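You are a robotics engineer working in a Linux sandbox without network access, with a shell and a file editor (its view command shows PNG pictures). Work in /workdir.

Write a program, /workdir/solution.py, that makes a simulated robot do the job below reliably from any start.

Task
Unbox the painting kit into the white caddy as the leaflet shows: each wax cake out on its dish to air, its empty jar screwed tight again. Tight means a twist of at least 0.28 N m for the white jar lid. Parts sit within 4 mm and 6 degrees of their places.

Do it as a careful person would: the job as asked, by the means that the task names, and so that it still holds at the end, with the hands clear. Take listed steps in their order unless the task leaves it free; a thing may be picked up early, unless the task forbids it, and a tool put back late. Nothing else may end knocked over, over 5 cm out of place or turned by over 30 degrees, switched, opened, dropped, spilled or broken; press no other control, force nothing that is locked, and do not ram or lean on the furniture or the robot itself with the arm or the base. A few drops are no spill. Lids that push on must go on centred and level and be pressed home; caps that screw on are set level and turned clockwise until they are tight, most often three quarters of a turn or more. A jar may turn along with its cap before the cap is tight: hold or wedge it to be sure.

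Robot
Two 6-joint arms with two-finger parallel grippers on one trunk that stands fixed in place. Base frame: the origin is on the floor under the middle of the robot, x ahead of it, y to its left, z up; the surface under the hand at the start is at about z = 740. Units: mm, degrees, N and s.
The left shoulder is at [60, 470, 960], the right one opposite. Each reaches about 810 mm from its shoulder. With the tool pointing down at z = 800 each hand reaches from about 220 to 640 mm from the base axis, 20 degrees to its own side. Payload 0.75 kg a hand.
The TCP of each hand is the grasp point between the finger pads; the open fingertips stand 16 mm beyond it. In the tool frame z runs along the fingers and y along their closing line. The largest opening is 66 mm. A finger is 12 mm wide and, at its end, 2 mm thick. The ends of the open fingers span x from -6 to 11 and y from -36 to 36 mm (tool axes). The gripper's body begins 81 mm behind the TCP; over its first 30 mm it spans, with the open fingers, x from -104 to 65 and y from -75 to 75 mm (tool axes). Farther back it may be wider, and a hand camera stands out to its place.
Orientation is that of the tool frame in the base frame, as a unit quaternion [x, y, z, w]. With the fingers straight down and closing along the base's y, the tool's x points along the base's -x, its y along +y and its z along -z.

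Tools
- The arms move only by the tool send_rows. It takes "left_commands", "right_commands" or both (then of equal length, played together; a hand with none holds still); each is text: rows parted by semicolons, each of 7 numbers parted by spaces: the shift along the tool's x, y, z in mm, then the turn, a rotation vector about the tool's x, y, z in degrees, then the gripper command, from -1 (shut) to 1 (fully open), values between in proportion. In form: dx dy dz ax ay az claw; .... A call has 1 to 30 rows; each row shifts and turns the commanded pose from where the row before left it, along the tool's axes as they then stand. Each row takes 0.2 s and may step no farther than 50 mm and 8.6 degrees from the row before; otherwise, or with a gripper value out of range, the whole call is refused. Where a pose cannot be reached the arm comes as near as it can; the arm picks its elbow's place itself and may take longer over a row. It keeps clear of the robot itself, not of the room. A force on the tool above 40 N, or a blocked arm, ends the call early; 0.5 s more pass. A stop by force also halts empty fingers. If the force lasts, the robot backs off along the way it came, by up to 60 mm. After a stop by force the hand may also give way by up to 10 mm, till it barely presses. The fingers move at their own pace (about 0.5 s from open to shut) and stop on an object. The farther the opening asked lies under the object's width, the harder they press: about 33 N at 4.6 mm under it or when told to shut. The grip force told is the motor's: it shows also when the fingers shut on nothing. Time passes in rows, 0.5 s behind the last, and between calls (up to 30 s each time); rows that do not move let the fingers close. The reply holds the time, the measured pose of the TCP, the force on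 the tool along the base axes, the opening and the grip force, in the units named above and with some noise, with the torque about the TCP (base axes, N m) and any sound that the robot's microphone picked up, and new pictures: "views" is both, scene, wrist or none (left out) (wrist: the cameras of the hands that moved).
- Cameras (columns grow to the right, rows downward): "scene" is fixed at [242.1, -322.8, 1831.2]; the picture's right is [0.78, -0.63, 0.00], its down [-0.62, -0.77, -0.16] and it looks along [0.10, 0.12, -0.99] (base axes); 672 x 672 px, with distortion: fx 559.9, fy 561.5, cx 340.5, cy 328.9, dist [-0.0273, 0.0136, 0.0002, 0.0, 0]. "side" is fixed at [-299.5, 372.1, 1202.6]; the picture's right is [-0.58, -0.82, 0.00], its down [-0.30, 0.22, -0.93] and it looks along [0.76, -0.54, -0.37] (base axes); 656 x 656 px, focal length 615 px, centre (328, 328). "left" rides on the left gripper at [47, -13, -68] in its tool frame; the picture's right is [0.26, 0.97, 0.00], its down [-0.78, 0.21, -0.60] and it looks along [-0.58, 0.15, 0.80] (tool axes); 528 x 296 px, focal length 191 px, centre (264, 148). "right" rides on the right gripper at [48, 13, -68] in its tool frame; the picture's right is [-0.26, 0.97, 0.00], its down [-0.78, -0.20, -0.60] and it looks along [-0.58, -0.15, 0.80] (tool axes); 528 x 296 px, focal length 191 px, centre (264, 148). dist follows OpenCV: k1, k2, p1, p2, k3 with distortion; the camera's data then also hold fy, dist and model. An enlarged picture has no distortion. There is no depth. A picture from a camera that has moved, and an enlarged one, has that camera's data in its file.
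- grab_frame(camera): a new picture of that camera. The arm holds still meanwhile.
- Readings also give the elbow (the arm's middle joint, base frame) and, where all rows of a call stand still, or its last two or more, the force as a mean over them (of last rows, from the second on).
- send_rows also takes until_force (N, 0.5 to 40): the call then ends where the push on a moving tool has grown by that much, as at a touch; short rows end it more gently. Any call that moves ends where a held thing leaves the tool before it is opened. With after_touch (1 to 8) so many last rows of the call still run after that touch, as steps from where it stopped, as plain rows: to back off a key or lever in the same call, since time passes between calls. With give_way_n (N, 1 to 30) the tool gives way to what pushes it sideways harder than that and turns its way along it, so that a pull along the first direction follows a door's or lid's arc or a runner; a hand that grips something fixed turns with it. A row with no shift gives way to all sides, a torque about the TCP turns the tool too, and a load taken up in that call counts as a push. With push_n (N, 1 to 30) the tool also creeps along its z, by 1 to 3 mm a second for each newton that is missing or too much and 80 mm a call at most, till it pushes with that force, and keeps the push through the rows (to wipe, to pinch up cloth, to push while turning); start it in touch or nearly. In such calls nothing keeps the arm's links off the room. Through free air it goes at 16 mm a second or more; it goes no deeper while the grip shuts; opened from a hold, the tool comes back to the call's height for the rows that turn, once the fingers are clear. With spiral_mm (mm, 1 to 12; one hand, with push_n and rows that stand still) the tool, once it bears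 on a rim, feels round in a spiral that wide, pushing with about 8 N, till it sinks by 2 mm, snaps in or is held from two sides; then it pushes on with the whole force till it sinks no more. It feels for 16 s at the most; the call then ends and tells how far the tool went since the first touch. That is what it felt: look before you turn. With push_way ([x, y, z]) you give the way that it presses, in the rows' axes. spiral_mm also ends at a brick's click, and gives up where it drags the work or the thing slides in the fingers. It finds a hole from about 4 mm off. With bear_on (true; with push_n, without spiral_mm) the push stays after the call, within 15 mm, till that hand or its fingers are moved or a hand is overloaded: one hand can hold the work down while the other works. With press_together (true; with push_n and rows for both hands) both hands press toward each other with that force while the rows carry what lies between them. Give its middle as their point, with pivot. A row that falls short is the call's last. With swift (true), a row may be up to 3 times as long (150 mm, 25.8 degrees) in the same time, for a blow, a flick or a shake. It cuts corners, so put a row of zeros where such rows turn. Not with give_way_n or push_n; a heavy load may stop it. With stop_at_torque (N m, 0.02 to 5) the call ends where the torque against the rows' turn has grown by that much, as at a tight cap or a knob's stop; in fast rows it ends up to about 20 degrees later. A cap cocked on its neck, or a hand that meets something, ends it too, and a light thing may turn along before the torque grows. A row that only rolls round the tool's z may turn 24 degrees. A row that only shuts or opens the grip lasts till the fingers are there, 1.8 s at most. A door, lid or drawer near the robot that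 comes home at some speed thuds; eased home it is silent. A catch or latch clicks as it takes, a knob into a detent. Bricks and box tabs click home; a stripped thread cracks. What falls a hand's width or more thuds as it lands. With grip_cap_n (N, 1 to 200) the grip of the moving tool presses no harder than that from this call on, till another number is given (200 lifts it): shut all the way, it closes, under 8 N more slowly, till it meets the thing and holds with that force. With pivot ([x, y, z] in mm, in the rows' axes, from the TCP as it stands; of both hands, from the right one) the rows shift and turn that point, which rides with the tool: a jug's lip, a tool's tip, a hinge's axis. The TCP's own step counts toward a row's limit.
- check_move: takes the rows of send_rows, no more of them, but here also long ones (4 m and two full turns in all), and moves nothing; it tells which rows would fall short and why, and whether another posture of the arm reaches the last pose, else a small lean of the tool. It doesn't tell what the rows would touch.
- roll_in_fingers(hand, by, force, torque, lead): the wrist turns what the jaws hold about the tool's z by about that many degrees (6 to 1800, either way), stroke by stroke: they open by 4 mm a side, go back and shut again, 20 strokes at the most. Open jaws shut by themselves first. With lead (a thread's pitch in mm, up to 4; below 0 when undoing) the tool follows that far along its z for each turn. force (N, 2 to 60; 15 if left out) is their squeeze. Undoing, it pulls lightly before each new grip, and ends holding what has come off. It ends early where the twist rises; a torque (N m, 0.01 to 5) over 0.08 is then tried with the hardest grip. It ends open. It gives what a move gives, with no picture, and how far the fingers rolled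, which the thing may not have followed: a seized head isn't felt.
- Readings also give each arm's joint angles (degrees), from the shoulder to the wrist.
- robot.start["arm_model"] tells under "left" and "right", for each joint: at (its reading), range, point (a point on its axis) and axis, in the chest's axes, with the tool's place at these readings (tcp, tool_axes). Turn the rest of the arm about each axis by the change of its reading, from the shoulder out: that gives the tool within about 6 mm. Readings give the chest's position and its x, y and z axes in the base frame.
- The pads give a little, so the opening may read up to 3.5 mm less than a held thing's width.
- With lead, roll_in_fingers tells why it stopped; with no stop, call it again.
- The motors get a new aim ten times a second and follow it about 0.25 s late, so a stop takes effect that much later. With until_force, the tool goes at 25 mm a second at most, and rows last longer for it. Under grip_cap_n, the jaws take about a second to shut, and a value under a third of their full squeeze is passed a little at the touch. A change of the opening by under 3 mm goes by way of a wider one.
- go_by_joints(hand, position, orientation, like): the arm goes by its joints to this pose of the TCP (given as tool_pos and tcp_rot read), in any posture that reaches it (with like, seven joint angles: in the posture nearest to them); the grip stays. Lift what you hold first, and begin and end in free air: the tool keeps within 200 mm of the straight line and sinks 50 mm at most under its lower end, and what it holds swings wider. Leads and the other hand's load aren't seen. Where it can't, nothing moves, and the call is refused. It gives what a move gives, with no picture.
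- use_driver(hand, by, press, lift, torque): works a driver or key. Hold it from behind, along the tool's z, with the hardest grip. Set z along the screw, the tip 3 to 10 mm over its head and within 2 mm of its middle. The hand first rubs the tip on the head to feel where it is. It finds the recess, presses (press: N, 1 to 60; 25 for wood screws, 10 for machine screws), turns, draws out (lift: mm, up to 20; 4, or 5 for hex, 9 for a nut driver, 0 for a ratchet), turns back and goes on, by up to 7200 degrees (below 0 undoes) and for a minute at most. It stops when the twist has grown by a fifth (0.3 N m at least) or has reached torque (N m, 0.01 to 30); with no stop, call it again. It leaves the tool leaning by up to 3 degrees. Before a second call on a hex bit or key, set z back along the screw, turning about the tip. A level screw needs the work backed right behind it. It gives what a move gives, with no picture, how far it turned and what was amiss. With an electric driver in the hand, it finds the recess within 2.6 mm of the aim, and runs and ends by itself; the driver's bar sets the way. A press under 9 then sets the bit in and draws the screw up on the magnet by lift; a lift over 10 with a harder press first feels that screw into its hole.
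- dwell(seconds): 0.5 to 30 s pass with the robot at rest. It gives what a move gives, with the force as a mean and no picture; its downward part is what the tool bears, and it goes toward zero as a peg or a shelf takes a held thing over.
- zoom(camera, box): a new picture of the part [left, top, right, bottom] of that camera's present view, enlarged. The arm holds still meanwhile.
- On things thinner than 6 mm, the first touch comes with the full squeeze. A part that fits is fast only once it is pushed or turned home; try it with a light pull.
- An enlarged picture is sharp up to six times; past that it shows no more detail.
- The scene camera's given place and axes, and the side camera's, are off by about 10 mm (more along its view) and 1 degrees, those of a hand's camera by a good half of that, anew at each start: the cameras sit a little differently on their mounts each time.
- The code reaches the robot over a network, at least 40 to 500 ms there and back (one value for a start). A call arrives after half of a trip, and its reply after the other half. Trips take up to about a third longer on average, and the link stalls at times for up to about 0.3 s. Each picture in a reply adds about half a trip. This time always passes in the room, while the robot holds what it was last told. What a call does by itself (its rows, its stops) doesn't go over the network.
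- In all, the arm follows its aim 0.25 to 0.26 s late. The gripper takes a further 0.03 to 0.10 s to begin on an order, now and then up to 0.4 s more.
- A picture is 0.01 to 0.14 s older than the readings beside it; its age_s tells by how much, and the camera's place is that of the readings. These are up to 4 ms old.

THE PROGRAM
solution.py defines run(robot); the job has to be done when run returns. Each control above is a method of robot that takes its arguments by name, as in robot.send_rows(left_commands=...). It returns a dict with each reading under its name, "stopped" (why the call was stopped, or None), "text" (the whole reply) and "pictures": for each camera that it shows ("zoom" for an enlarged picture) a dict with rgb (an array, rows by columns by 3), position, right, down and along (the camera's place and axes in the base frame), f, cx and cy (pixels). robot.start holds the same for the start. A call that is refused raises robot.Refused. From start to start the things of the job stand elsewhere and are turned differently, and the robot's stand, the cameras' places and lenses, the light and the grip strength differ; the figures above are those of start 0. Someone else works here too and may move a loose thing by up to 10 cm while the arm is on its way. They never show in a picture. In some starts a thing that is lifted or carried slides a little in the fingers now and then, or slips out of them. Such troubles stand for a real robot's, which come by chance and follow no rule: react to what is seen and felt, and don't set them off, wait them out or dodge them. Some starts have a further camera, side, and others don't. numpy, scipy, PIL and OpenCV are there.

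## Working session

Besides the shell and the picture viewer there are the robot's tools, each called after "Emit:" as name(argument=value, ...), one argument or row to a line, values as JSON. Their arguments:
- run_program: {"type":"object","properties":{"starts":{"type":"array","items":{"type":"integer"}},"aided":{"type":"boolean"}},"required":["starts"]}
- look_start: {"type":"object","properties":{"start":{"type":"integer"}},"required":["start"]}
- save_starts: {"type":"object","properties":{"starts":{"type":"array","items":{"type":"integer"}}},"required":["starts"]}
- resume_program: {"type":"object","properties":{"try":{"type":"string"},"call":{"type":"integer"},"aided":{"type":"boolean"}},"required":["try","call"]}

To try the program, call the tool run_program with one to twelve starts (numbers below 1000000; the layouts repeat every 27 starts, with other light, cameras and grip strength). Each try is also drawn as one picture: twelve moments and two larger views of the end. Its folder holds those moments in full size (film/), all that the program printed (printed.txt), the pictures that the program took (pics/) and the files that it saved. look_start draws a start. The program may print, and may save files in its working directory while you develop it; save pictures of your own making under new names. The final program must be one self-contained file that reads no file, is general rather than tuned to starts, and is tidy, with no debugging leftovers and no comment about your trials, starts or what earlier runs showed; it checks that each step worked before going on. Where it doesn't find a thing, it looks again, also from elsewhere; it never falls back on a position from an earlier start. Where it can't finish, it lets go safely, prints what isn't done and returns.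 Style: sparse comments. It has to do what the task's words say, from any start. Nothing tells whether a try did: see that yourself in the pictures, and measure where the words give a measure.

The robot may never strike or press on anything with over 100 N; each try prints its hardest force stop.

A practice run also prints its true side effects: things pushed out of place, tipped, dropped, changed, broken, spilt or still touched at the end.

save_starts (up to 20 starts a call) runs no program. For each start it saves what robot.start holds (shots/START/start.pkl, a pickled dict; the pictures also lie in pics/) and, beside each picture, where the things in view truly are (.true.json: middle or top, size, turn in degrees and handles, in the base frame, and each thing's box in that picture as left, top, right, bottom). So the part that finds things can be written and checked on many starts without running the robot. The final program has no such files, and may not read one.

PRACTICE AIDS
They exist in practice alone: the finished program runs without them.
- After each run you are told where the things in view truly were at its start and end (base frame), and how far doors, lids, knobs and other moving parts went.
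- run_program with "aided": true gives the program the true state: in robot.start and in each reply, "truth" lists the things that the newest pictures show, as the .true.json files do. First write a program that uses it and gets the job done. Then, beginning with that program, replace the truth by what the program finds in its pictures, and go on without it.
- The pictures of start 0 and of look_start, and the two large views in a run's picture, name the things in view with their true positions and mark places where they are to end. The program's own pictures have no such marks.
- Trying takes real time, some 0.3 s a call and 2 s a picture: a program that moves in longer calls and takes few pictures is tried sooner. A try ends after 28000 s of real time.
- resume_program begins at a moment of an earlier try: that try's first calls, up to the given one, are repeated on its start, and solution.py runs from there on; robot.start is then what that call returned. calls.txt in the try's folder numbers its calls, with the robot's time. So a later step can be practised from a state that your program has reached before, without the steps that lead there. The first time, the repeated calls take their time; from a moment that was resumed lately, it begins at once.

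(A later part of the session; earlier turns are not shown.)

```bash
cd /workdir && cat src/g_things.py src/h_detect.py
```

```text
# ---------------------------------------------------------------- the parts of the kit
# A part's frame starts in its middle, with z up as the part is to stand in the caddy.

BACKGROUND = vec(195, 188, 172)
BEADS = {"pink": vec(125, 45, 70), "blue": vec(40, 48, 80)}
SMOKE, STEEL = vec(135, 130, 118), vec(110, 110, 105)
PLASTIC_HUE = {"pink": (26.0, 15.0), "blue": (113.0, 20.0)}
TWEEZERS_SHAPE = ((-60, 2.1, 1.2), (-38, 4.1, 2.5), (-25, 5, 2.5), (10, 5, 2.2), (57, 4.5, 1.5))


def flanks(radii, low, high, eye, inner, outer, count):
    """The two outlines of a cone or cylinder that stands along z."""
    half = np.degrees(np.arccos(min(radii[0] / max(norm(eye[:2]), 1e-6), 1)))
    normals = [flat(heading(eye) + s * half) for s in (1, -1)]
    e = join([segment(n * radii[0] + Z * low, n * radii[1] + Z * high, n, inner, outer, count) for n in normals])
    return e if half > 20 else e[:0]


def rounded(e, eye, radius):
    """Moves points from a square edge to where it shows once it is rounded."""
    graze = unit(np.cross(e.t, eye - e.p))
    graze *= np.sign((graze * e.n).sum(1, keepdims=True))
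    e.p = e.p + radius * (np.where(e.tag[:, None] == CREASE, e.n, graze) - np.sqrt(2) * e.n)
    return e


def rim(radius, z, way, eye, inner, outer, count, bevel=0.4, crease=False):
    """What shows of the edge round a cylinder's top (way 1) or bottom (way -1)."""
    e = circle(Z * z, radius, inner, outer, count)
    flank, face = (unit(eye - e.p) * e.n).sum(1) > 0.1, (eye[2] - z) * way > 0
    e.n = unit(e.n + way * Z)
    e.step[flank & face], e.tag[flank & face] = 0, CREASE
    return rounded(e[(flank != face) | (flank & face & crease)], eye, bevel)


def rough(e):
    e.tag[:] = ROUGH
    return e


def filling(radius, heights):
    return np.array([flat(a) * radius + Z * z for z in heights for a in (0, 90, 180, 270)])


class Grip:
    """The tool's pose on a part: leaning by tilt, its fingertips so far beyond a point that lies between them."""

    def __init__(self, point, tilt, beyond, width, cost=0.0, turn=0.0):
        R = about_z(turn) @ about_y(tilt) @ DOWN
        self.pose, self.width, self.cost, self.tilt = Pose(point - R @ (PAD_X, 0, TIP - beyond), R), width, cost, abs(tilt)


def either_way(*tilts):
    return sorted({s * t for t in tilts for s in (1, -1)}, key=abs)


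def down_to(drop, tilt):
    """How far leaning fingertips reach when their lower corner is to be so far under a point."""
    return (drop - 5 * abs(np.sin(np.radians(tilt)))) / np.cos(np.radians(tilt))


class Thing:
    period, yaw, squeeze, fall, taper, slack, bounds = 0.0, 0.0, 30, 0.3, 0.0, 0.42, (3, 2.5, 4)
    leans, props, lying, long = (0.0,), (), (), False
    hue, tolerance, least = 0.0, 15.0, 0.17

    def __init__(self, colour=None):
        self.colour, self.name = colour, " ".join(filter(None, (colour, self.noun)))
        self.pose, self.level, self.placed, self.surprises, self.doubted = None, True, False, 0, False

    def tint(self, red, blue, light, shade):
        """How much each pixel looks like this part, if shadows may darken it by shade."""
        off = np.abs(wrap(np.degrees(np.arctan2(blue + 0.03, red)) - self.hue))
        return np.clip(2 - off / self.tolerance, 0, 1) * np.clip(np.hypot(red, blue + 0.03) / self.least * 2 - 1, 0, 1)

    def body(self, pose=None):
        return self.solids.moved(pose or self.pose)

    def goals(self, site):
        return [site.poses["caddy"] * Pose(mouth + Z * (self.half - self.sink), about_z(self.yaw)) for mouth in self.mouths]

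    def stances(self):
        """Orientations in which it can rest, each with whether that is on a level surface."""
        for lean in self.leans + self.props:
            span = self.period if lean % 180 == 0 else 360.0
            sweep = np.radians(span) * self.solids.half.max() * (abs(np.sin(np.radians(lean))) if lean % 180 else 1)
            for turn in np.linspace(0, span, int(max(sweep, 2 * span / 360 * self.half * np.pi * (lean == 90)) / 4.2) + 1, endpoint=False):
                yield about_z(turn) @ about_y(lean), lean in self.leans

    def on_rim(self, goal):
        """Poses in which it may have missed its hollow, their spread, and how much better such a pose must fit."""
        return [], None, 1.0

    def askew(self, pose):
        return min(abs(angle(pose.R[:, 2], Z) - lean) for lean in self.leans) > 5

    def depth(self, R):
        """How far its lowest point lies under its middle."""
        s, down = self.solids, -R[2]
        reach = np.abs(down @ s.axes) * s.half
        reach[s.is_round, :2] = (np.hypot(*reach[s.is_round, :2].T) / 2)[:, None]
        return float((s.centre @ down + reach.sum(1)).max())


class Cake(Thing):
    noun, half, sink, play, squeeze, fall = "wax cake", 5.0, 4.0, 1.5, 5, 2.4
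    grips = [Grip(Z * 2.5, t, down_to(4.8, t), 29, (t / 22) ** 2) for t in (0, 12, -12, 24, -24, 34)]
    solids, core = cylinder(14.5, -5, 5), np.vstack([filling(12, (2,)), filling(9, (0,)) @ about_z(45)])

    def __init__(self, colour):
        super().__init__(colour)
        self.hue, self.mouths = {"pink": 5.0, "blue": 137.0}[colour], [DISH[colour]]

    def outline(self, eye):
        c = WAX[self.colour]
        up = np.sign(eye[2])
        return join([flanks((14.5, 14.5), -4, 4, eye, c, HUE, 2), rim(14.5, 5 * up, up, eye, c, HUE, 36, 1.0, True),
                     rough(rim(14.4, -5 * up, -up, eye, 0.6 * c, BACKGROUND, 28, 1.0))])


class Jar(Thing):
    noun, half, sink, play, mouths = "jar", 15.5, 8.0, 0.7, WELLS
    grips = [Grip(Z * 9.5, t, 7, 43, (t / 30) ** 2) for t in either_way(0, 12, 24, 32, 40, 46, 52, 58)]
    grips += [Grip(Z * 11, t, 6, 43, 5) for t in either_way(49, 52, 55)]
    grips += [Grip(Z * 9.5, t, 7, 43, 6) for t in either_way(70, 82, 94, 106, 118)]
    grips += [Grip(Z * -7, t, 6, 38, 8) for t in either_way(132, 144)]
    leans, props, lying = (0.0, 82.5, 180.0), (20.0,), (82.5,)
    slack, bounds, tight = 0.16, (1.5, 2.5, 4), False
    solids, core = cylinder(21.5, 3.5, 15.5) + cylinder(19, -15.5, 3.5), np.vstack([filling(14, (13,)), filling(6, (11,))])

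    def tint(self, red, blue, light, shade):
        return np.clip(2 - np.hypot(red - 0.01, blue + 0.05) / 0.11, 0, 1) * np.clip((light + shade - 4.2) / 0.3, 0, 1)

    def on_rim(self, goal):
        poses = [goal.nudged(np.r_[0, 0, 2 + lean / 7, lean * flat(a)]) for lean in (14, 28, 42) for a in range(0, 360, 45)]
        return poses, (3, 1.5, 6, 3), 1.45

    def outline(self, eye):
        lid = join([flanks((21.3, 21.3), 4, 15, eye, WHITE, None, 3), rim(21.5, 15.5, 1, eye, WHITE, None, 44, crease=True),
                    rim(21.3, 3.5, -1, eye, WHITE, None, 36, crease=True)])
        glass = flanks((19, 19), -15, 3, eye, SMOKE, BACKGROUND, 5) + rim(19.3, -15.5, -1, eye, SMOKE, BACKGROUND, 32)
        return lid + rough(glass)[~cylinder(25, 3.5, 15.5).hides(glass.p, eye, 0)]


class Tray(Thing):
    noun, half, sink, play, mouths, period, yaw, squeeze = "lilac tray", 8.0, 5.0, 0.8, BEDS, 180.0, 90.0, 20
    grips = [Grip(vec(x, 0, 4), t, down_to(5.5, t), 48, (t / 30) ** 2 + (x / 14) ** 2) for t in (0, 15, -15, 30, -30) for x in (0, 20, -20)]
    grips += [Grip(vec(0, y, 4), t, down_to(5.5, t), 2.4, 8 + (t / 30) ** 2) for t in (0, 25, -25) for y in (22.8, -22.8)]
    hue, tolerance, least, slack, bounds = 51.0, 20.0, 0.125, 0.25, (3, 2.5, 2)
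    solids, core = open_box(44, 24, 2.4, -8, -4, 8), np.mgrid[-36:37:18, -15:16:15, 0:1].reshape(3, -1).T

    def tint(self, red, blue, light, shade):
        return super().tint(red, blue, light, shade) * np.clip((light + shade - 4.3) / 0.3, 0, 1)

    def on_rim(self, goal):
        poses = [goal.nudged(np.r_[2.5 * (flat(a) + Z), -lean * flat(a + 90)]) for a, lean in ((90, 3.3), (270, 3.3), (0, 6), (180, 6))]
        return poses, (1.5, 0.3, 0.4, 1.5), 1.1

    def outline(self, eye):
        parts = []
        for out, along, reach, half in sides((44, 24)):
            def line(inset, z, n, inner, outer, tag=0, gap=4.0):
                middle, ends = out * (reach - inset) + Z * z, along * (half - 2)
                return segment(middle - ends, middle + ends, unit(n), inner, outer, int(2 * half / gap), tag)

            if unit(eye - out * reach) @ out > 0.15:
                parts += [rounded(line(0, 8, out + Z, LILAC, 0.75 * LILAC, CREASE), eye, 0.6),
                          rounded(line(0, -8, out - Z, 0.6 * LILAC, BACKGROUND, ROUGH), eye, 2.0)]
            else:
                parts += [rounded(line(0, 8, out + Z, LILAC, HUE), eye, 0.6), line(1.8, 7.8, out + Z, 0.65 * LILAC, LILAC, gap=8.0)]
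        return join(parts)


class Tube(Thing):
    noun, half, sink, play = "tube", 27.0, 25.0, 0.8
    grips = [Grip(Z * 20, t, 7, 25, (t / 35) ** 2 + (0 < t < 50) + 2 * (20 < t < 50)) for t in either_way(0, 12, 24, 32, 40, 46, 52, 60)]
    grips += [Grip(Z * 0, t, 6, 24, 6) for t in either_way(70, 82, 94, 106, 118, 130)]
    grips += [Grip(Z * -16, t, 7, 24, 8) for t in either_way(132, 144)]
    leans, props, lying = (0.0, 90.0, 180.0), (72.0, 102.0), (90.0,)
    solids, core = cylinder(12.5, -27, 27), np.vstack([filling(9, (24, 21)), filling(5, (22,)), filling(4, (-8,))])

    def __init__(self, colour):
        super().__init__(colour)
        (self.hue, self.tolerance), self.mouths = PLASTIC_HUE[colour], [TUBE_HOLE[colour]]

    def outline(self, eye):
        c, b = PLASTIC[self.colour], BEADS[self.colour]
        cap = join([flanks((12.4, 12.4), 16, 27, eye, c, HUE, 4), rim(12.5, 27, 1, eye, c, HUE, 32, 0.8, True),
                    rim(12.3, 16.4, -1, eye, c, None, 20)[:None if eye[2] > 16 else 0]])
        beads = flanks((11, 11), -25, 12, eye, b, BACKGROUND, 9) + rim(11, -25.5, -1, eye, b, BACKGROUND, 16)
        return cap + rough(beads)[~cylinder(14.5, 16, 27).hides(beads.p, eye, 0)]


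class Pen(Thing):
    noun, half, sink, play, taper = "pen", 60.0, 44.0, 0.9, 14.0
    grips = [Grip(Z * z, t, 7, 10, (t < 0) * 4 + ((abs(t) - 45) / 14) ** 2 + 1.5 * (z > 4))
             for z in (4, 12) for t in either_way(45, 52, 60, 68)]
    grips += [Grip(Z * 6, t, down_to(4, 90 - abs(t)), 10, 8) for t in either_way(60, 68, 80, 92, 104, 116)]
    leans, long, bounds = (90.0,), True, (3, 2.5, 7)
    solids = cylinder(6.4, -46, -7.5) + cylinder(5.5, -7.5, 60) + cylinder(3, -53, -46) + cylinder(1.2, -60, -53)
    core = filling(1.5, (-48, 0, 14, 28, 42, 54))

    def __init__(self, colour):
        super().__init__(colour)
        (self.hue, self.tolerance), self.mouths = PLASTIC_HUE[colour], [PEN_HOLE[colour]]

    def outline(self, eye):
        c = PLASTIC[self.colour]
        e = join([flanks((4.8, 4.8), -6, 58, eye, c, HUE, 16), flanks((1.8, 5), -53, -46, eye, c, HUE, 3),
                  flanks((6.1, 6.1), -42, -10, eye, WHITE, None, 7), rim(4.7, 59.6, 1, eye, c, HUE, 14, 1.0),
                  rim(6.1, -45, -1, eye, WHITE, None, 16)[:None if eye[2] > 0 else 0]])
        for z, way in ((-7.2, -1), (-44.3, 1)):
            joint = circle(Z * z, 5.1, c, WHITE, 18)
            joint = joint[(unit(eye - joint.p) * joint.n).sum(1) > (0.12 if (eye[2] - z) * way < 0 else 0.55)]
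            joint.n[:] = way * Z
            e = e + joint
        return e


class Tweezers(Thing):
    noun, half, sink, play, mouths, period = "tweezers", 60.0, 44.0, 0.9, [SLOT], 180.0
    grips = [Grip(Z * 8, t, 7, 10, (t < 0) * 4 + ((abs(t) - 45) / 14) ** 2) for t in either_way(45, 52, 60, 68)]
    grips += [Grip(Z * -5, t, down_to(2, 90 - abs(t)), 10, 8) for t in either_way(60, 68, 80, 92, 104, 116)]
    leans, long, bounds = (90.0,), True, (3, 2.5, 7)
    solids = box((-2.5, 2.5), (-5, 5), (-38, 60)) + box((-2, 2), (-3.2, 3.2), (-60, -38))
    core = filling(1.0, (-32, -15, 0, 15, 30, 45, 55))

    def tint(self, red, blue, light, shade):
        return np.clip(2 - np.hypot(red - 0.01, blue + 0.05) / 0.08, 0, 1) * np.clip((5.15 - light) / 0.15, 0, 1)

    def outline(self, eye):
        face, parts = np.sign(eye[0]), []
        for s in (1, -1):
            for (z0, y0, x0), (z1, y1, x1), count in zip(TWEEZERS_SHAPE, TWEEZERS_SHAPE[1:], (6, 3, 8, 10)):
                side = -face if s * eye[1] > 5 else face
                parts.append(segment((side * x0, s * y0, z0), (side * x1, s * y1, z1), s * Y, STEEL, None, count))
        end = -face if eye[2] > 60 else face
        return join(parts + [segment((face * 2.5, -4, -38), (face * 2.5, 4, -38), -Z, STEEL, WHITE, 8),
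                             segment((1.5 * end, -2.5, 60), (1.5 * end, 2.5, 60), Z, STEEL, None, 4)])


# ---------------------------------------------------------------- finding the parts in a picture

def without_spin(thing, R, cov):
    if not thing.period:
        keep = np.eye(3) - np.outer(R[:, 2], R[:, 2])
        cov[3:, 3:] = keep @ cov[3:, 3:] @ keep + 1e-3 * np.eye(3)
    return cov


def spread_of(thing, R, shift, height, lean, turn):
    """Covariance of a nudge of a part's pose."""
    return without_spin(thing, R, np.diag(vec(shift, shift, height, lean, lean, turn) ** 2))


def over_ring(view, colour, points):
    """Which points are seen against one of the caddy's rings of this colour."""
    eye, points = view.caddy.inv()(view.pose.p), view.caddy.inv()(points)
    over = np.zeros(len(points), bool)
    for centre, radius in [(p, r) for c, p, r in RINGS if c == colour]:
        behind = eye + (points - eye) * ((centre[2] - eye[2]) / np.minimum(points[:, 2:] - eye[2], -1e-3))
        over |= np.abs(np.linalg.norm(behind - centre, axis=1) - radius - 2.6) < 2.0 + 1.5 / view.scale(view.caddy(centre))
    return over


class Sighting:
    """A part's pose as fitted to a view, from a start and a prior; quality is near 1 for a perfect match."""

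    def __init__(self, thing, view, around, start, cov, reach, level=False, prior=None):
        prior = prior or start
        scale = view.scale(start.p)
        first = float(np.clip(reach * scale, 3, 16))
        pose, around = start, around.near(start.p, thing.half + 110)
        for reaches in ((first, 0.7 * first + 0.6, 0.4 * first + 1), (0.25 * first + 1.5, 2)):
            e = thing.outline(pose.inv()(view.pose.p))
            sight = ~around.hides(pose(e.p), view.pose.p, 1.2) & ~over_ring(view, thing.colour, pose(e.p))
            fit = fit_edges(lambda x: [(view, e.moved(prior.nudged(x)), None, sight)], pose.minus(prior), cov, reaches, np.zeros(6))
            pose = prior.nudged(fit.x)
        core = pose(thing.core)
        uv = view.project(core)
        shown = view.open_at(uv) & ~around.hides(core, view.pose.p, 1.2)
        self.tint = view.tint(thing, uv)[shown].mean() if shown.any() else 0.0
        self.shown = fit.seen.mean()
        weight = np.where(fit.tags == ROUGH, 0.35, 1.0)
        self.share = weight @ fit.found / (weight @ (0.1 + 0.9 * fit.seen) + 1.5)
        self.quality = self.share * min(0.2 + 1.3 * self.tint, 1.0)
        self.evidence = weight @ (1.3 * fit.found - 0.3 * fit.seen)
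        self.start, self.pose, self.cov, self.level = start, pose, fit.cov, level


class Finder:
    """Looks for parts in one view, round a point of interest."""

    def __init__(self, view, site, point):
        self.view, self.around, self.floors = view, site.solids(), site.solids()
        self.rack, known_edges = RACK_TOP.moved(site.poses["right carton"]), site.edges(view)
        blur = max(1.2 * view.scale(point), 1.0)
        level = log_colours(view.img, blur, 10)
        self.slopes = [cv2.Sobel(level, -1, dx, 1 - dx, scale=blur * 0.31) for dx in (1, 0)]
        self.mask = (view.hidden > 0.5).astype(np.uint8)
        for a, b in zip(*(view.project(known_edges.p + s * known_edges.t).round().astype(int).tolist() for s in (-3.5, 3.5))):
            cv2.line(self.mask, a, b, 1, int(2 * blur) + 1)
        self.sharp = sum(np.einsum("ijk,ijk->ij", s, s) for s in self.slopes) > 0.14 ** 2

    def add(self, thing):
        """Takes a part as found, so that its outline is not mistaken for another."""
        body = thing.body()
        self.around = self.around + body
        if isinstance(thing, Tray):
            self.floors, body = self.floors + body[:int(thing.level)], body[1:]
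        for k in range(len(body.half)):
            hull = cv2.convexHull(self.view.project(body[k:k + 1].skin(8)).round().clip(-5000, 5000).astype(np.int32))
            cv2.fillConvexPoly(self.mask, hull, 1)
            cv2.polylines(self.mask, [hull], True, 1, 5)

    def resting(self, thing, xy, R):
        points = np.c_[np.atleast_2d(xy)[:, :2], np.zeros(len(np.atleast_2d(xy)))]
        points[:, 2] = (self.floors + self.rack[:int(thing.long)]).top(points, 4) + thing.depth(R)
        return points

    def candidates(self, thing, places, count):
        """The resting poses at these places whose outlines match best."""
        view, found = self.view, []
        tint = np.where(view.hidden > 0.5, np.float32(0.45), view.tint(thing))
        size = int(40 * view.scale(places.mean(0))) + 1
        busy = cv2.blur((self.sharp & (self.mask == 0)).astype(np.float32), (size, size))
        near = cv2.dilate(tint * (1 - self.mask), np.ones((size // 2 + 1,) * 2))
        uv = view.project(self.resting(thing, places, next(thing.stances())[0]))
        places = places[view.inside(uv) & (view.sample(uv, near) > 0.7) & (view.sample(uv, busy) > 0.05)]
        cells = places[:, :2] // (0.1 * (view.pose.p[2] - BOARD) + 15)
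        for cell in np.unique(cells, axis=0):
            floor = self.resting(thing, places[(cells == cell).all(1)], np.eye(3)) - Z * thing.half
            for R, level in thing.stances():
                points = floor + Z * thing.depth(R)
                colour = view.sample(view.project(points[:, None] + thing.core @ R.T), tint).mean(1)
                points, colour = points[colour > 0.45], colour[colour > 0.45]
                if len(points):
                    score = self.outline_match(thing, points, R) * np.minimum(colour + 0.2, 1)
                    found += [(score[k], Pose(points[k], R), level) for k in np.argsort(-score)[:2] if score[k] > 0.2]
        best = []
        for _, pose, level in sorted(found, key=lambda f: -f[0]):
            rivals = [b for b, _ in best if norm(b.p - pose.p) < 25]
            if len(rivals) < 3 + count // 20 and all(angle(b.R[:, 2], pose.R[:, 2]) > 15 or norm(b.p - pose.p) > 8 for b in rivals):
                best.append((pose, level))
                if len(best) == count:
                    break
        return best

    def outline_match(self, thing, points, R):
        view, middle = self.view, Pose(points.mean(0), R)
        e = thing.outline(middle.inv()(view.pose.p))[::2]
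        _, t, n = image_normals(view, e.moved(middle))
        uv = view.project(points[:, None] + e.p @ R.T)
        gx, gy = (view.sample(uv, s) for s in self.slopes)
        step, sideways = (gx * d[:, :1] + gy * d[:, 1:] for d in (n, t))
        size = np.linalg.norm(e.step, axis=1)
        strength = np.where(size > 0, (step * unit(e.step)).sum(2), np.linalg.norm(step, axis=2)) - 0.7 * np.linalg.norm(sideways, axis=2)
        match = np.clip(strength / np.maximum(0.45 * size, 0.2), 0, 1)
        return np.where(view.sample(uv, self.mask) > 0, 0.25, match).mean(1)

    def sight(self, thing, pose, level, reach=4.0):
        """The best fit near a resting pose: level if that will do, else leaning."""
        view, around = self.view, self.around
        first = Sighting(thing, view, around, pose, spread_of(thing, pose.R, 6, 0.3, 0.3, 10), reach, level)
        if level and not 0.2 < first.quality < 0.8:
            return first
        starts = [first.pose] + [first.pose.nudged(np.r_[0, 0, 4, 17 * flat(a)]) for a in range(0, 360, 60) if level and thing.leans[0] == 0]
        loose = max((Sighting(thing, view, around, s, spread_of(thing, s.R, 8, 5, 12, 12), reach) for s in starts), key=lambda s: s.quality)
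        loose.quality -= 0.1
        leans = loose.quality > first.quality + 0.05 and thing.askew(loose.pose)
        return self.seat(thing, loose) if leans or not level else first

    def seat(self, thing, sighting):
        """Slides a leaning part along the line of sight till it rests on something."""
        ray, skin = unit(sighting.pose.p - self.view.pose.p), sighting.pose(thing.solids.skin(6))
        around, slides = self.around.near(sighting.pose.p, thing.half + 60), np.arange(-12, 12.1, 0.5)
        doubt = np.sqrt(ray @ sighting.cov[:3, :3] @ ray)
        gaps = vec(*[around.distance(skin + s * ray).min() for s in slides])
        sighting.pose = sighting.pose.shifted(ray * slides[((slides / doubt) ** 2 + np.minimum((gaps / 1.5) ** 2, 9)).argmin()])
        return sighting

    def is_propped(self, thing, pose):
        """Whether a leaning part touches something on the side that would fall."""
        skin = pose(thing.solids.skin(4))
        low = unit((skin[skin[:, 2].argmin()] - pose.p) * (1, 1, 0))
        return self.around.distance(skin[(skin - pose.p) @ low < 2]).min(initial=NEVER) < 2.0

    def overlap(self, thing, pose):
        return -self.around.distance(pose(thing.solids.skin(4))).min()

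    def find(self, thing, places, count=4):
        """Sightings of a part at distinct places, the best first."""
        found = [self.sight(thing, *c) for c in self.candidates(thing, places, count)] if len(places) else []
        best, skin = [], thing.solids.skin(4)
        for s in found:
            s.quality -= min(0.8 * (self.around.distance(s.pose(skin)) < -1.1).mean(), 0.25)
        for s in sorted(found, key=lambda s: -s.quality):
            if all(norm(s.pose.p - b.pose.p) > 25 for b in best):
                best.append(s)
        return best
```

```bash
cd /workdir && cat src/i_plan.py
```

```text
# ---------------------------------------------------------------- choosing an arm, a grip and a way

STAND = box((-300, 165), (-600, 600), (0, 835))  # in the base frame
WALL = box((-900, 900), (-900, -600), (0, 2000))  # in the work frame
WRIST_ROOM = 64.0
FINGER_STEPS = 0, 2.5, 5, 8, 11, 15, 19, 24, 29, 35, 42, 50, 58, 66
FINGER_POINTS = 18 * len(FINGER_STEPS)
CAMERA_SIGHT = vec(-0.58, 0, 0.81)
DETOURS = (0, 0), (4, 0), (8, 0), (14, 0), (22, 0), (32, 0), (8, 14), (15, 28), (24, 42)


def hand_body(side):
    body = box((-33, 25), (-75, 75), (-110, -81)) + box((42, 68), (-13 * side - 12, -13 * side + 12), (-96, -68))
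    return body + box((-35, 35), (-40, 40), (-200, -110)) + box((-25, 30), (-22, 22), (-16, 16)).moved(Pose((-85, 0, -130), about_y(25)))


@functools.lru_cache(maxsize=None)
def hand_shape(side, width):
    """Points on the hand, and the room that each is to be given."""
    points = []
    for s in (1, -1):
        for back in FINGER_STEPS:
            near_in, near_out, far_in, far_out = finger_section(s, width, back)
            points += [np.linspace(near_in, far_in, 4), np.linspace(near_out, far_out, 5)]
    points = np.vstack(points + [hand_body(side).skin(14)])
    return points, np.clip(0.1 * (4 - points[:, 2]), 0, 7)


def hand_solids(arm):
    """An arm's hand and what it holds, as something to keep away from."""
    solids = hand_body(arm.side) + box((-20, 22), (-56, 56), (-81, -20)) + box((-12, 14), (-38, 38), (-20, TIP))
    return (solids + arm.load.body(arm.hold) if arm.load else solids).moved(arm.pose)


def aligned(thing, pose, grip, tool):
    """The tool's pose for this grip on a part at this pose, spun to lie nearest to the given tool."""
    spin = heading(pose.R.T @ tool.R[:, 1]) - heading(grip.R[:, 1])
    if thing.period:
        spin = thing.period * round(spin / thing.period)
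    return pose * Pose(R=about_z(spin)) * grip


def way_in(tool):
    """Upward, in the plane of the fingers."""
    return unit(Z - tool.R[:, 1] * tool.R[2, 1])


class Stop:
    """A tool pose at which a part is taken or left, with the opening of the fingers there."""

    def __init__(self, tool, q, opening, cost):
        self.tool, self.q, self.opening, self.cost = tool, q, opening, cost


class Transfer:
    def __init__(self, thing, arm, grip, pick, goal, drop, final):
        self.thing, self.arm, self.grip, self.pick, self.goal, self.drop, self.final = thing, arm, grip, pick, goal, drop, final
        self.cost = grip.cost + pick.cost + drop.cost


class Planner:
    def __init__(self, rig, things):
        self.rig, self.things, self.foreign = rig, things, None

    def bodies(self, *without):
        return sum((t.body() for t in self.things if t.pose is not None and t not in without), Solids())

    def furniture(self):
        return WALL + STAND.moved(self.rig.from_base)

    def obstacles(self, *without):
        return self.bodies(*without) + self.rig.site.solids() + self.furniture()

    def wrist_room(self, tool):
        return self.furniture().distance([tool(-HAND * Z)])[0]

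    def within_foreign(self, points):
        return ndimage.map_coordinates(self.foreign, (points[:, :2] + FIELD).T / FOREIGN_CELL, order=1, mode="nearest")

    def intrusion(self, points):
        """How deep points reach into the room over unknown things that stand round the board."""
        return float(np.minimum(self.within_foreign(points) + 12, TABLE + 150 - points[:, 2]).max(initial=0))

    def posture_cost(self, q, tool):
        margin = 0 if q is None else min(*(q - Q_LOW), *(Q_HIGH - q))
        if margin < 4 or q[2] < 38 or abs(q[4]) < 14 or abs(q[3]) > 120:
            return NEVER
        sight, room = angle(tool.R @ CAMERA_SIGHT, -Z), self.wrist_room(tool) - WRIST_ROOM
        strain = vec(70 - q[2], 32 - abs(q[4]), abs(q[5]) - 145, abs(q[3]) - 20, sight - 25, 20 - room) / (16, 9, 12, 50, 22, 10)
        return float((np.maximum(strain, 0) ** 2).sum()) + (q[4] < 0) + 10 * (margin < 7) if room > 0 else NEVER

    def room_cost(self, arm, thing, pose, tool, width, obstacles):
        """The best opening of the fingers at this pose, and the cost of how narrow things are there."""
        obstacles, best = obstacles.near(tool((0, 0, -70)), 190), (NEVER, OPEN)
        for spare, extra in ((12, 0), (8, 0.6), (5, 2.5)):
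            opening = min(width + spare, OPEN)
            points, room = hand_shape(arm.side, opening)
            closing = [hand_shape(arm.side, width + more)[0][:FINGER_POINTS] for more in range(0, spare, 4)]
            swept, rooms = tool(np.vstack([points] + closing)), np.r_[room, np.tile(room[:FINGER_POINTS], len(closing))]
            clear = np.array([obstacles.distance(swept + way_in(tool) * h) for h in (0, 3, 12, 28)])
            gaps = (clear - rooms).min(1)
            own = (thing.body(pose).distance(tool(points) + way_in(tool) * h) - 0.3 * room for h in (0, 12))
            if (clear - rooms / 2).min() > 0.3 and all(gap.min() > 0.5 for gap in own):
                narrow = 0.5 * max(5 - min(gaps[1:]), 0) ** 2 + 20 * (min(gaps) < 0.3)
                best = min(best, (extra + narrow + 0.5 * self.intrusion(swept), opening))
            if not -4 < min(gaps) < 2.5:
                break
        hidden = obstacles.hides([pose.p + Z * thing.depth(pose.R)], tool((47, 0, -68)) + 30 * Z)[0]
        return best[0] + 6 * hidden, best[1]

    def stop(self, arm, thing, pose, grip, obstacles, limit=NEVER):
        """The best way for an arm to have this grip on a part at this pose, or None."""
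        if not thing.period:
            pose = Pose(pose.p, about_z(heading(pose.R[:, 2])) @ about_y(angle(pose.R[:, 2], Z)))
        tools = [pose * Pose(R=about_z(spin)) * grip.pose for spin in np.arange(0, 360, thing.period or 10)]
        tools = [t for t in tools if t.R[2, 2] < -0.3 and abs(t.R[2, 1]) < 0.42]
        joints = [arm.joints_for(t, exact=False) for t in tools]
        costs = [self.posture_cost(q, t) + 12 * t.R[2, 1] ** 2 for q, t in zip(joints, tools)]
        best = None
        for k in np.argsort(costs):
            if costs[k] >= limit:
                break
            over = tools[k].shifted(way_in(tools[k]) * max(hover_height(thing, pose, tools[k]), thing.sink + 24))
            if self.posture_cost(arm.joints_for(over, joints[k], False), over) < NEVER:
                cost, opening = self.room_cost(arm, thing, pose, tools[k], grip.width, obstacles)
                if costs[k] + cost < limit:
                    limit, best = costs[k] + cost, Stop(tools[k], joints[k], opening, costs[k] + cost)
        return best

    def picks(self, thing, pose, obstacles):
        found = [(arm, grip, self.stop(arm, thing, pose, grip, obstacles, 60)) for arm in self.rig.arms.values() for grip in thing.grips]
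        return [f for f in found if f[2]]

    def best(self, thing, picks, goals, obstacles, final, drops):
        """The cheapest transfer by one of these picks to one of these poses; drops keeps what has been worked out."""
        best = None
        for arm, grip, pick in sorted(picks, key=lambda p: p[1].cost + p[2].cost):
            for goal in goals:
                if best is None or grip.cost + pick.cost < best.cost:
                    if (arm, grip, goal) not in drops:
                        drops[arm, grip, goal] = self.stop(arm, thing, goal.shifted(Z * thing.fall * final), grip, obstacles, 60)
                    drop = drops[arm, grip, goal]
                    if drop and (best is None or grip.cost + pick.cost + drop.cost < best.cost):
                        best = Transfer(thing, arm, grip, pick, goal, drop, final)
        return best

    def free_spots(self, thing, obstacles, lean, in_cartons, room=14):
        """Poses at which a part can be set down with room round it; a lying part turns its top end to a shoulder."""
        site, poses = self.rig.site, []
        spots = [site.poses["caddy"]((-137, y, BOARD)) for y in range(-120, 121, 30)]
        if in_cartons:
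            spots += [site.poses[side + " carton"]((x, y, FLOOR)) for side in SIDE for x in (-85, -30, 25, 80) for y in (-55, 0, 55)]
        for p in spots:
            turns = [heading(self.rig.from_base(shoulder(s)) - p) for s in (1, -1)] if lean else {0.0, thing.yaw}
            turns = [*turns, 90, -90] if thing.long else turns
            poses += [Pose(p + Z * thing.depth(R), R) for R in (about_z(turn) @ about_y(lean) for turn in turns)]
        return [p for p in poses if self.room_round(thing, p, obstacles) > room]

    def room_round(self, thing, pose, obstacles):
        tall = obstacles[obstacles.centre[:, 2] + obstacles.half.min(1) > FLOOR + 1]
        return tall.distance(pose(thing.solids.skin(8))).min()

    def lift_way(self, thing, obstacles):
        """The direction in which a part comes up most freely, and how deep it would still cut into something."""
        skin, near = thing.pose(thing.solids.skin(5)), obstacles.near(thing.pose.p, thing.half + 70)
        start = min(near.distance(skin).min(), 0)
        ways = [Z] + [unit(Z + slope * flat(a)) for slope in (0.4, 0.9) for a in range(0, 360, 45)]
        cuts = [max(start - min(near.distance(skin + h * way).min() for h in (3, 6, 10, 16, 24)), 0) for way in ways]
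        k = int(np.argmin([max(c, 0.4) + 2 * (1 - w[2]) for c, w in zip(cuts, ways)]))
        return ways[k], cuts[k]

    def free_goals(self, thing):
        others = [t for t in self.things if t is not thing and t.pose is not None]
        skin = thing.solids.skin(6)
        return [g for g in thing.goals(self.rig.site)
                if all(t.body().distance(g(skin) + h * Z).min() > 0 for t in others for h in (0, 12, 30))]

    def toward_goal(self, thing, obstacles):
        """The next transfer that takes a part to its place: straight there, or to where another grip can take over."""
        goals, drops = self.free_goals(thing), {}
        if not goals or self.lift_way(thing, obstacles)[1] > 1.5:
            return None
        picks = self.picks(thing, thing.pose, obstacles)
        best = self.best(thing, picks, goals, obstacles, True, drops)
        cost = best.cost if best else NEVER
        enough = 11
        for lean, in_cartons in [(lean, far) for lean in thing.leans[:1] + thing.lying for far in (False, True)]:
            for spot in self.free_spots(thing, obstacles, lean, in_cartons) if picks and cost > enough else ():
                first = self.best(thing, picks, [spot], obstacles, False, drops)
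                if first and first.cost + 7 < cost and norm(spot.minus(thing.pose)) > 25:
                    second = self.best(thing, self.picks(thing, spot, obstacles), goals, obstacles, True, drops)
                    if second and first.cost + second.cost + 6 < cost:
                        best, cost = first, first.cost + second.cost + 6
            enough = 30
        if best:
            best.total = cost
        return best

    def aside(self, thing, clear_of):
        """A transfer that takes a part out of the way of a point."""
        obstacles = self.obstacles(thing)
        if self.lift_way(thing, obstacles)[1] > 2.5:
            return None
        picks = self.picks(thing, thing.pose, obstacles)
        spots = [s for s in self.free_spots(thing, obstacles, thing.leans[0], True) if norm(s.p - clear_of) > 90]
        return self.best(thing, picks, spots, obstacles, False, {})

    def next_transfer(self, thing):
        best = self.toward_goal(thing, self.obstacles(thing))
        if best and best.total < 30:
            return best
        points = [thing.pose.p] + [g.p for g in thing.goals(self.rig.site)]
        loose = [(t.body().distance(points).min(), k) for k, t in enumerate(self.things) if t is not thing and t.pose and not t.placed]
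        for gap, k in sorted(loose):
            if gap < thing.solids.half[:, :2].max() + 22:
                move = self.aside(self.things[k], thing.pose.p)
                if move and (best is None or move.cost + 12 < best.total):
                    return move
        return best

    def nudge(self, cake):
        """The arm, the first pose and the stroke with which shut fingertips slide a hemmed-in cake into the open."""
        obstacles = self.obstacles(cake).near(cake.pose.p, 260)
        skin, crowd = cake.pose(cake.solids.skin(4)) + Z, obstacles + cake.body()
        ways = [a for a in range(0, 360, 15) if obstacles.distance(skin + 12 * flat(a)).min() > 0]
        ways = [a for a in ways if any(stop.cost < 12 for _, _, stop in self.picks(cake, cake.pose.shifted(10 * flat(a)), obstacles))]
        best = NEVER, None
        for arm, bearing, gap, tilt, turn in itertools.product(self.rig.arms.values(), range(0, 360, 6), (19, 20, 21), (0, 15, -15), (90, -90)):
            way = min(ways, key=lambda a: abs(wrap(bearing + 180 - a)), default=bearing)
            off, tool = wrap(bearing + 180 - way), Pose(cake.pose.p) * Grip(gap * flat(bearing), tilt, down_to(-1, tilt), 0, turn=bearing + turn).pose
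            if abs(off) < 75:
                points, room = hand_shape(arm.side, 0)
                stroke, points = flat(way + off / 3) * (gap - 6 + 11 * (off / 70) ** 2), tool(points)
                clear = min((solids.distance(points + shift) - room).min()
                            for solids, shift in ((crowd, 0), (crowd, 4 * Z), (crowd, 25 * Z), (obstacles, stroke / 2), (obstacles, stroke)))
                cost = self.posture_cost(arm.joints_for(tool, exact=False), tool) + (off / 40) ** 2 + 3 * max(3 - clear, 0) ** 2
                if clear > 0.8 and cost < best[0]:
                    best = cost, (arm, tool, stroke)
        return best[1]

    def route(self, arm, goal):
        """Joint angles from where the arm is to the goal, raised and drawn in on the way as far as it takes to keep clear."""
        points = hand_shape(arm.side, round(max(arm.width, arm.opening)))[0][::5]
        if arm.load:
            points = np.vstack([points, arm.hold(arm.load.solids.skin(12))])
        obstacles, best = self.obstacles(arm.load), (NEVER, None)
        other = next(hand_solids(other) for other in self.rig.arms.values() if other is not arm)
        for lift, fold in DETOURS:
            swerve = max(lift, fold)
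            count = int(np.abs((goal - arm.q) / (4.5, 4.5, 5, 7, 7, 7)).max() * 1.15 + swerve / 2) + 3
            share, edge = np.linspace(0, 1, count + 1), min(swerve / 2.5 / count, 0.4) + 1e-9
            path = arm.q + np.outer(smooth((share - 0.6 * edge) / (1 - 1.2 * edge)), goal - arm.q)
            path[:, 1:3] += np.outer(smooth(np.minimum(share, 1 - share) / edge), (-lift, fold))
            path[1:-1, 1] = np.maximum(path[1:-1, 1], Q_LOW[1] + 4)
            tools = [arm.true_pose(q) for q in path]
            clouds = np.array([t(points) for t in tools])
            gaps = vec(*[min(obstacles.near(t.p, 260).distance(c).min(), 30 - self.intrusion(c), other.distance(c).min() - 15)
                         for t, c in zip(tools, clouds)])
            wanted = np.minimum(*[gaps[k] + 0.3 * np.linalg.norm(clouds - clouds[k], axis=2).max(1) for k in (0, -1)]).clip(None, 28)
            lack = (wanted - gaps).max() if not fold or path[:, 2].max() < Q_HIGH[2] - 2 else NEVER
            if lack < best[0] - 1:
                best = lack, path[1:]
            if lack < 4:
                break
        return list(best[1])


def smooth(share):
    t = np.clip(share, 0, 1)
    return 0.3 * t + 0.7 * (3 - 2 * t) * t * t


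def hover_height(thing, pose, tool):
    """How far over a grip the fingertips are well clear of the part."""
    return float(max(pose.p[2] + thing.depth(-pose.R) - tool((PAD_X, 0, TIP))[2], 6) + 24)
```

```bash
cd /workdir && cat src/j_survey.py
```

```text
# ---------------------------------------------------------------- keeping track of where everything is

FOREIGN_CELL = 4.0
TABLE_TOP = np.mgrid[-225:301:2.5, -560:561:2.5, BOARD:BOARD + 1].reshape(3, -1).T
BY_THE_KIT = (np.abs(TABLE_TOP[:, :2]) <= (225, 480)).all(1)


def misplacement(thing, pose, goal):
    """How far a part is from a goal: sideways, in height, and in angle."""
    turn = abs(wrap(heading(goal.R.T @ pose.R[:, 0]), thing.period)) if thing.period else 0.0
    at = Z * (thing.sink - thing.half)
    return vec(norm((pose(at) - goal(at))[:2]), abs(pose.p[2] - goal.p[2]), max(angle(pose.R[:, 2], Z), turn))


def texture(view):
    """For each pixel, the share of its neighbours that lie on an edge."""
    light = np.log(cv2.GaussianBlur(view.img.mean(2), (0, 0), 1.2) + 10)
    return cv2.blur((np.hypot(*np.gradient(light)) > 0.022).astype(np.float32), (9, 9))


class Inventory:
    def __init__(self, rig):
        self.rig, self.overhead = rig, Overhead(rig)
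        self.things = [Cake("pink"), Cake("blue"), Jar(), Jar(), Tray(), Tray(), Tube("pink"), Tube("blue"),
                       Pen("pink"), Pen("blue"), Tweezers()]
        self.planner, self.zones, self.decoys = Planner(rig, self.things), [TABLE_TOP[BY_THE_KIT]], []

    def note(self, thing, sighting):
        thing.pose, thing.level = sighting.pose, sighting.level

    def lose(self, thing):
        """Takes a part as missing, and the place where it seemed to be as one that may deceive."""
        self.decoys.append((thing.name, thing.pose.p))
        thing.pose, thing.placed = None, False

    def places_near(self, point, reach):
        places = np.vstack(self.zones)
        return places[np.linalg.norm((places - point)[:, :2], axis=1) < reach]

    def is_home(self, thing):
        at_goal = any((misplacement(thing, thing.pose, goal) < thing.bounds).all() for goal in thing.goals(self.rig.site))
        return at_goal and (not isinstance(thing, Jar) or thing.tight)

    def shows_caddy(self, view, share):
        edges = self.rig.site.edges(view, ["caddy"], 4)
        weight, seen = match_edges(view, edges, 1.5)[2:] if len(edges) else (np.zeros(0), np.zeros(0))
        return (weight > 0.3).sum() > max(share * seen.sum(), 25)

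    def caddy_stands(self, view):
        """Whether the caddy is still where it is believed to be, by a hand's view or else from above."""
        return self.shows_caddy(view, 0.65) or self.shows_caddy(self.overhead.close_up(self.rig.site.poses["caddy"](DECK * Z), 170), 0.28)

    def look(self, arm):
        """A view of the hand's camera, placed by the fixtures."""
        bodies = [t.body(arm.pose * arm.hold if t is arm.load else None) for t in self.things if t.pose is not None]
        self.rig.site.clutter = sum(bodies, Solids())
        return arm.look()

    def finder(self, view, point, *without):
        finder = Finder(view, self.rig.site, point)
        for thing in self.things:
            if thing.pose is not None and thing not in without and norm(thing.pose.p - point) < norm(view.pose.p - point) + 100:
                finder.add(thing)
        return finder

    def recheck(self, thing, view, doubt=1.5):
        """Fits a part where it is believed to be; in its hole, a long part may lean a little."""
        slack = (doubt, 0.5, 0.5, 1.5 * doubt) if thing.level else (1.5 * doubt, 2.5, 3, 4)
        around, starts, sunk = self.planner.obstacles(thing), [thing.pose], thing.sink > 20 and self.is_home(thing)
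        if sunk and thing.long:
            slack, mouth = (doubt, 0.5, 1.2, 3), Pose(thing.pose(Z * (thing.sink - thing.half)))
            starts += [mouth.nudged(np.r_[0, 0, 0, 3 * flat(a)]) * mouth.inv() * thing.pose for a in range(0, 360, 90)]
        best = max((Sighting(thing, view, around, s, spread_of(thing, s.R, *slack), 2 * doubt, thing.level) for s in starts),
                   key=lambda s: s.evidence + 2 * (s.start is thing.pose))
        if sunk and thing.colour and (best.quality > 0.45 or (best.shown < 0.3 and best.tint > 0.7)):
            best.quality = max(best.quality, 0.8)
        return best

    def seek(self, thing, view, reach):
        """The best fit of a part within reach of where it is believed to be; at a hollow, it may sit on the rim."""
        best = self.best_fit(thing, view, reach)
        goal = min(thing.goals(self.rig.site), key=lambda g: norm(g.p - best.pose.p))
        starts, spread, margin = thing.on_rim(goal)
        if starts and norm(goal.p - best.pose.p) < 18:
            around = self.planner.obstacles(thing)
            cocked = max((Sighting(thing, view, around, s, spread_of(thing, s.R, *spread), 2 * spread[0]) for s in starts),
                         key=lambda s: s.evidence)
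            if cocked.quality > 0.5 and cocked.evidence > margin * max(best.evidence, 5):
                return cocked
        return best

    def best_fit(self, thing, view, reach):
        best = self.recheck(thing, view)
        if best.quality > 0.75 and best.level:
            return best
        finder, axis, found = self.finder(view, thing.pose.p, thing), thing.pose.R[:, 2], []
        if not best.level and not finder.is_propped(thing, best.pose):
            best.quality, best.evidence = best.quality - 0.25, 0.6 * best.evidence
        if best.quality > 0.75:
            return best
        lean = min(thing.leans, key=lambda a: abs(a - angle(axis, Z)))
        for a in {lean, 180 - lean} & set(thing.leans):
            R = swing(axis, about_z(heading(axis)) @ about_y(a) @ Z) @ thing.pose.R
            found.append(finder.sight(thing, Pose(finder.resting(thing, thing.pose.p, R)[0], R), True, 6))
        if not thing.level:
            found.append(finder.sight(thing, thing.pose, False, 6))
        if max(s.quality for s in found + [best]) < 0.65:
            found += finder.find(thing, self.places_near(thing.pose.p, reach), 6)

        def merit(s):
            doubts = thing.level, not finder.is_propped(thing, s.pose), finder.overlap(thing, s.pose) > finder.overlap(thing, thing.pose) + 2.5
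            return s.quality - 0.3 * (s.evidence < 1.15 * best.evidence + 2) - (not s.level) * vec(0.1, 0.25, 0.25) @ doubts

        other = max(found, key=merit)
        return other if merit(other) > best.quality + 0.03 else best

    def review_neighbours(self, thing, view):
        for other in self.things:
            if other is not thing and other.pose is not None and not other.placed and norm(other.pose.p - thing.pose.p) < 90:
                sighting = self.seek(other, view, 15)
                if sighting.quality > 0.6 and sighting.shown > 0.6:
                    self.note(other, sighting)

    def track_fixtures(self, view):
        site = self.rig.site
        for name in ("caddy", "left carton", "right carton"):
            pose = site.poses[name]
            e = site.edges(view, [name]).moved(pose.inv())

            def fit_from(start, reaches):
                return fit_edges(lambda x: [(view, e.moved(pose * planar(*x)), None, True)], start, vec(30, 30, 8), reaches)

            fit = max((fit_from(np.zeros(3), r) for r in ((3, 2, 2), (14, 8, 4, 2, 2))), key=lambda f: f.count)
            if fit.share < 0.6:
                starts = np.mgrid[-96:97:16, -96:97:16, 0:1].reshape(3, -1).T
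                fit = fit_from(max((fit_from(s, (16, 6)) for s in starts), key=lambda f: f.count).x, (16, 12, 8, 4, 2, 2))
            if fit.share > 0.5 and norm(fit.x * (1, 1, 3)) > 0.8:
                site.poses[name] = pose * planar(*fit.x)
                for thing in self.things:
                    if thing.placed and name == "caddy":
                        thing.pose = site.poses[name] * pose.inv() * thing.pose

    def survey(self):
        """Finds every part in the view from above, both arms being parked; gives the placed parts that call for a closer look."""
        first = self.planner.foreign is None
        view = self.overhead.mosaic(wide=not first and any(thing.pose is None for thing in self.things))
        if first:
            self.overhead.refine(view)
        self.track_fixtures(view)
        view.caddy, sure = self.rig.site.poses["caddy"], []
        things = [t for t in self.things if all(t is not arm.load for arm in self.rig.arms.values())]
        for thing in things:
            if thing.pose is not None:
                sighting = self.recheck(thing, view)
                if sighting.quality < 0.5 and sighting.shown > 0.3 or norm(sighting.pose.p - thing.pose.p) > 3:
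                    if not thing.placed or thing.sink < 20:
                        thing.pose = None
                elif thing.placed:
                    sure.append(thing)
                elif sighting.quality > 0.7 and thing.level and thing.sink < 20:
                    self.note(thing, sighting)
        lost_jars = [t for t in things if isinstance(t, Jar) and t.pose is None]
        for jar in lost_jars:
            jar.tight = all(j.tight for j in lost_jars)
        for thing in things:
            for goal in self.planner.free_goals(thing) if thing.pose is None and not thing.long else ():
                sighting = Sighting(thing, view, self.planner.obstacles(), goal, spread_of(thing, goal.R, 1, 1, 1, 1), 2, True)
                if sighting.quality > 0.6:
                    self.note(thing, sighting)
        finder = self.finder(view, DECK * Z)
        for kind in (Tray, Pen, Tube, Cake, Tweezers, Jar):
            found = {}
            for thing in things:
                if isinstance(thing, kind) and thing.pose is None:
                    if not found.get(thing.name):
                        found[thing.name] = self.search(finder, thing)
                    if found[thing.name]:
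                        self.note(thing, found[thing.name].pop(0))
                        finder.add(thing)
        for thing in things:
            thing.placed = thing.pose is not None and self.is_home(thing) and (thing.placed or not thing.long)
        self.planner.foreign = self.foreign_map(view, finder.around)
        if first:
            free = self.planner.within_foreign(TABLE_TOP) < -4
            bare = view.sample(view.project(TABLE_TOP), cv2.blur(np.maximum(texture(view), view.hidden), (71, 71))) < 0.04
            self.zones = [TABLE_TOP[free & BY_THE_KIT], TABLE_TOP[free & bare & ~BY_THE_KIT]]
        return [thing for thing in things if thing.placed and thing not in sure]

    def search(self, finder, thing):
        """The believable sightings of a missing part, the best first; the search widens till there is one."""
        twins = [t.pose.p for t in self.things if t.name == thing.name and t.pose is not None]
        near, *far = self.zones
        rack = [(near[finder.rack.top(near) > 0], 6, 0.6)] * thing.long
        for places, count, least in rack + [(near, 10, 0.65), (near, 60, 0.55)] + [(zone, 10, 0.62) for zone in far]:
            found = [s for s in finder.find(thing, places, count) if all(norm(s.pose.p - p) > 12 for p in twins)]
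            for s in found:
                s.quality -= 0.1 * sum(name == thing.name and norm(s.pose.p - p) < 12 for name, p in self.decoys)
            found = sorted((s for s in found if s.quality > least), key=lambda s: -s.quality)
            if found:
                break
        return found

    def foreign_map(self, view, known):
        """For each spot round the board, how deep it lies within things that are neither the table nor the kit."""
        grid = np.mgrid[-FIELD[0]:FIELD[0]:FOREIGN_CELL, -FIELD[1]:FIELD[1]:FOREIGN_CELL, TABLE:TABLE + 1].transpose(1, 2, 3, 0)[:, :, 0]
        uv = view.project(grid)
        odd = (view.sample(uv, texture(view)) > 0.2) & (grid[..., 0] > -200) & (view.sample(uv, cv2.blur(view.hidden, (25, 25))) == 0)
        odd[odd] = ~known[known.half[:, 2] < 65].hides(grid[odd] + 3 * Z, view.pose.p, -9)
        labels = ndimage.label(ndimage.binary_dilation(odd, iterations=2))[0]
        odd &= np.bincount(labels.ravel())[labels] > 150
        return FOREIGN_CELL * (ndimage.distance_transform_edt(ndimage.distance_transform_edt(~odd) < 16) - 16)
```

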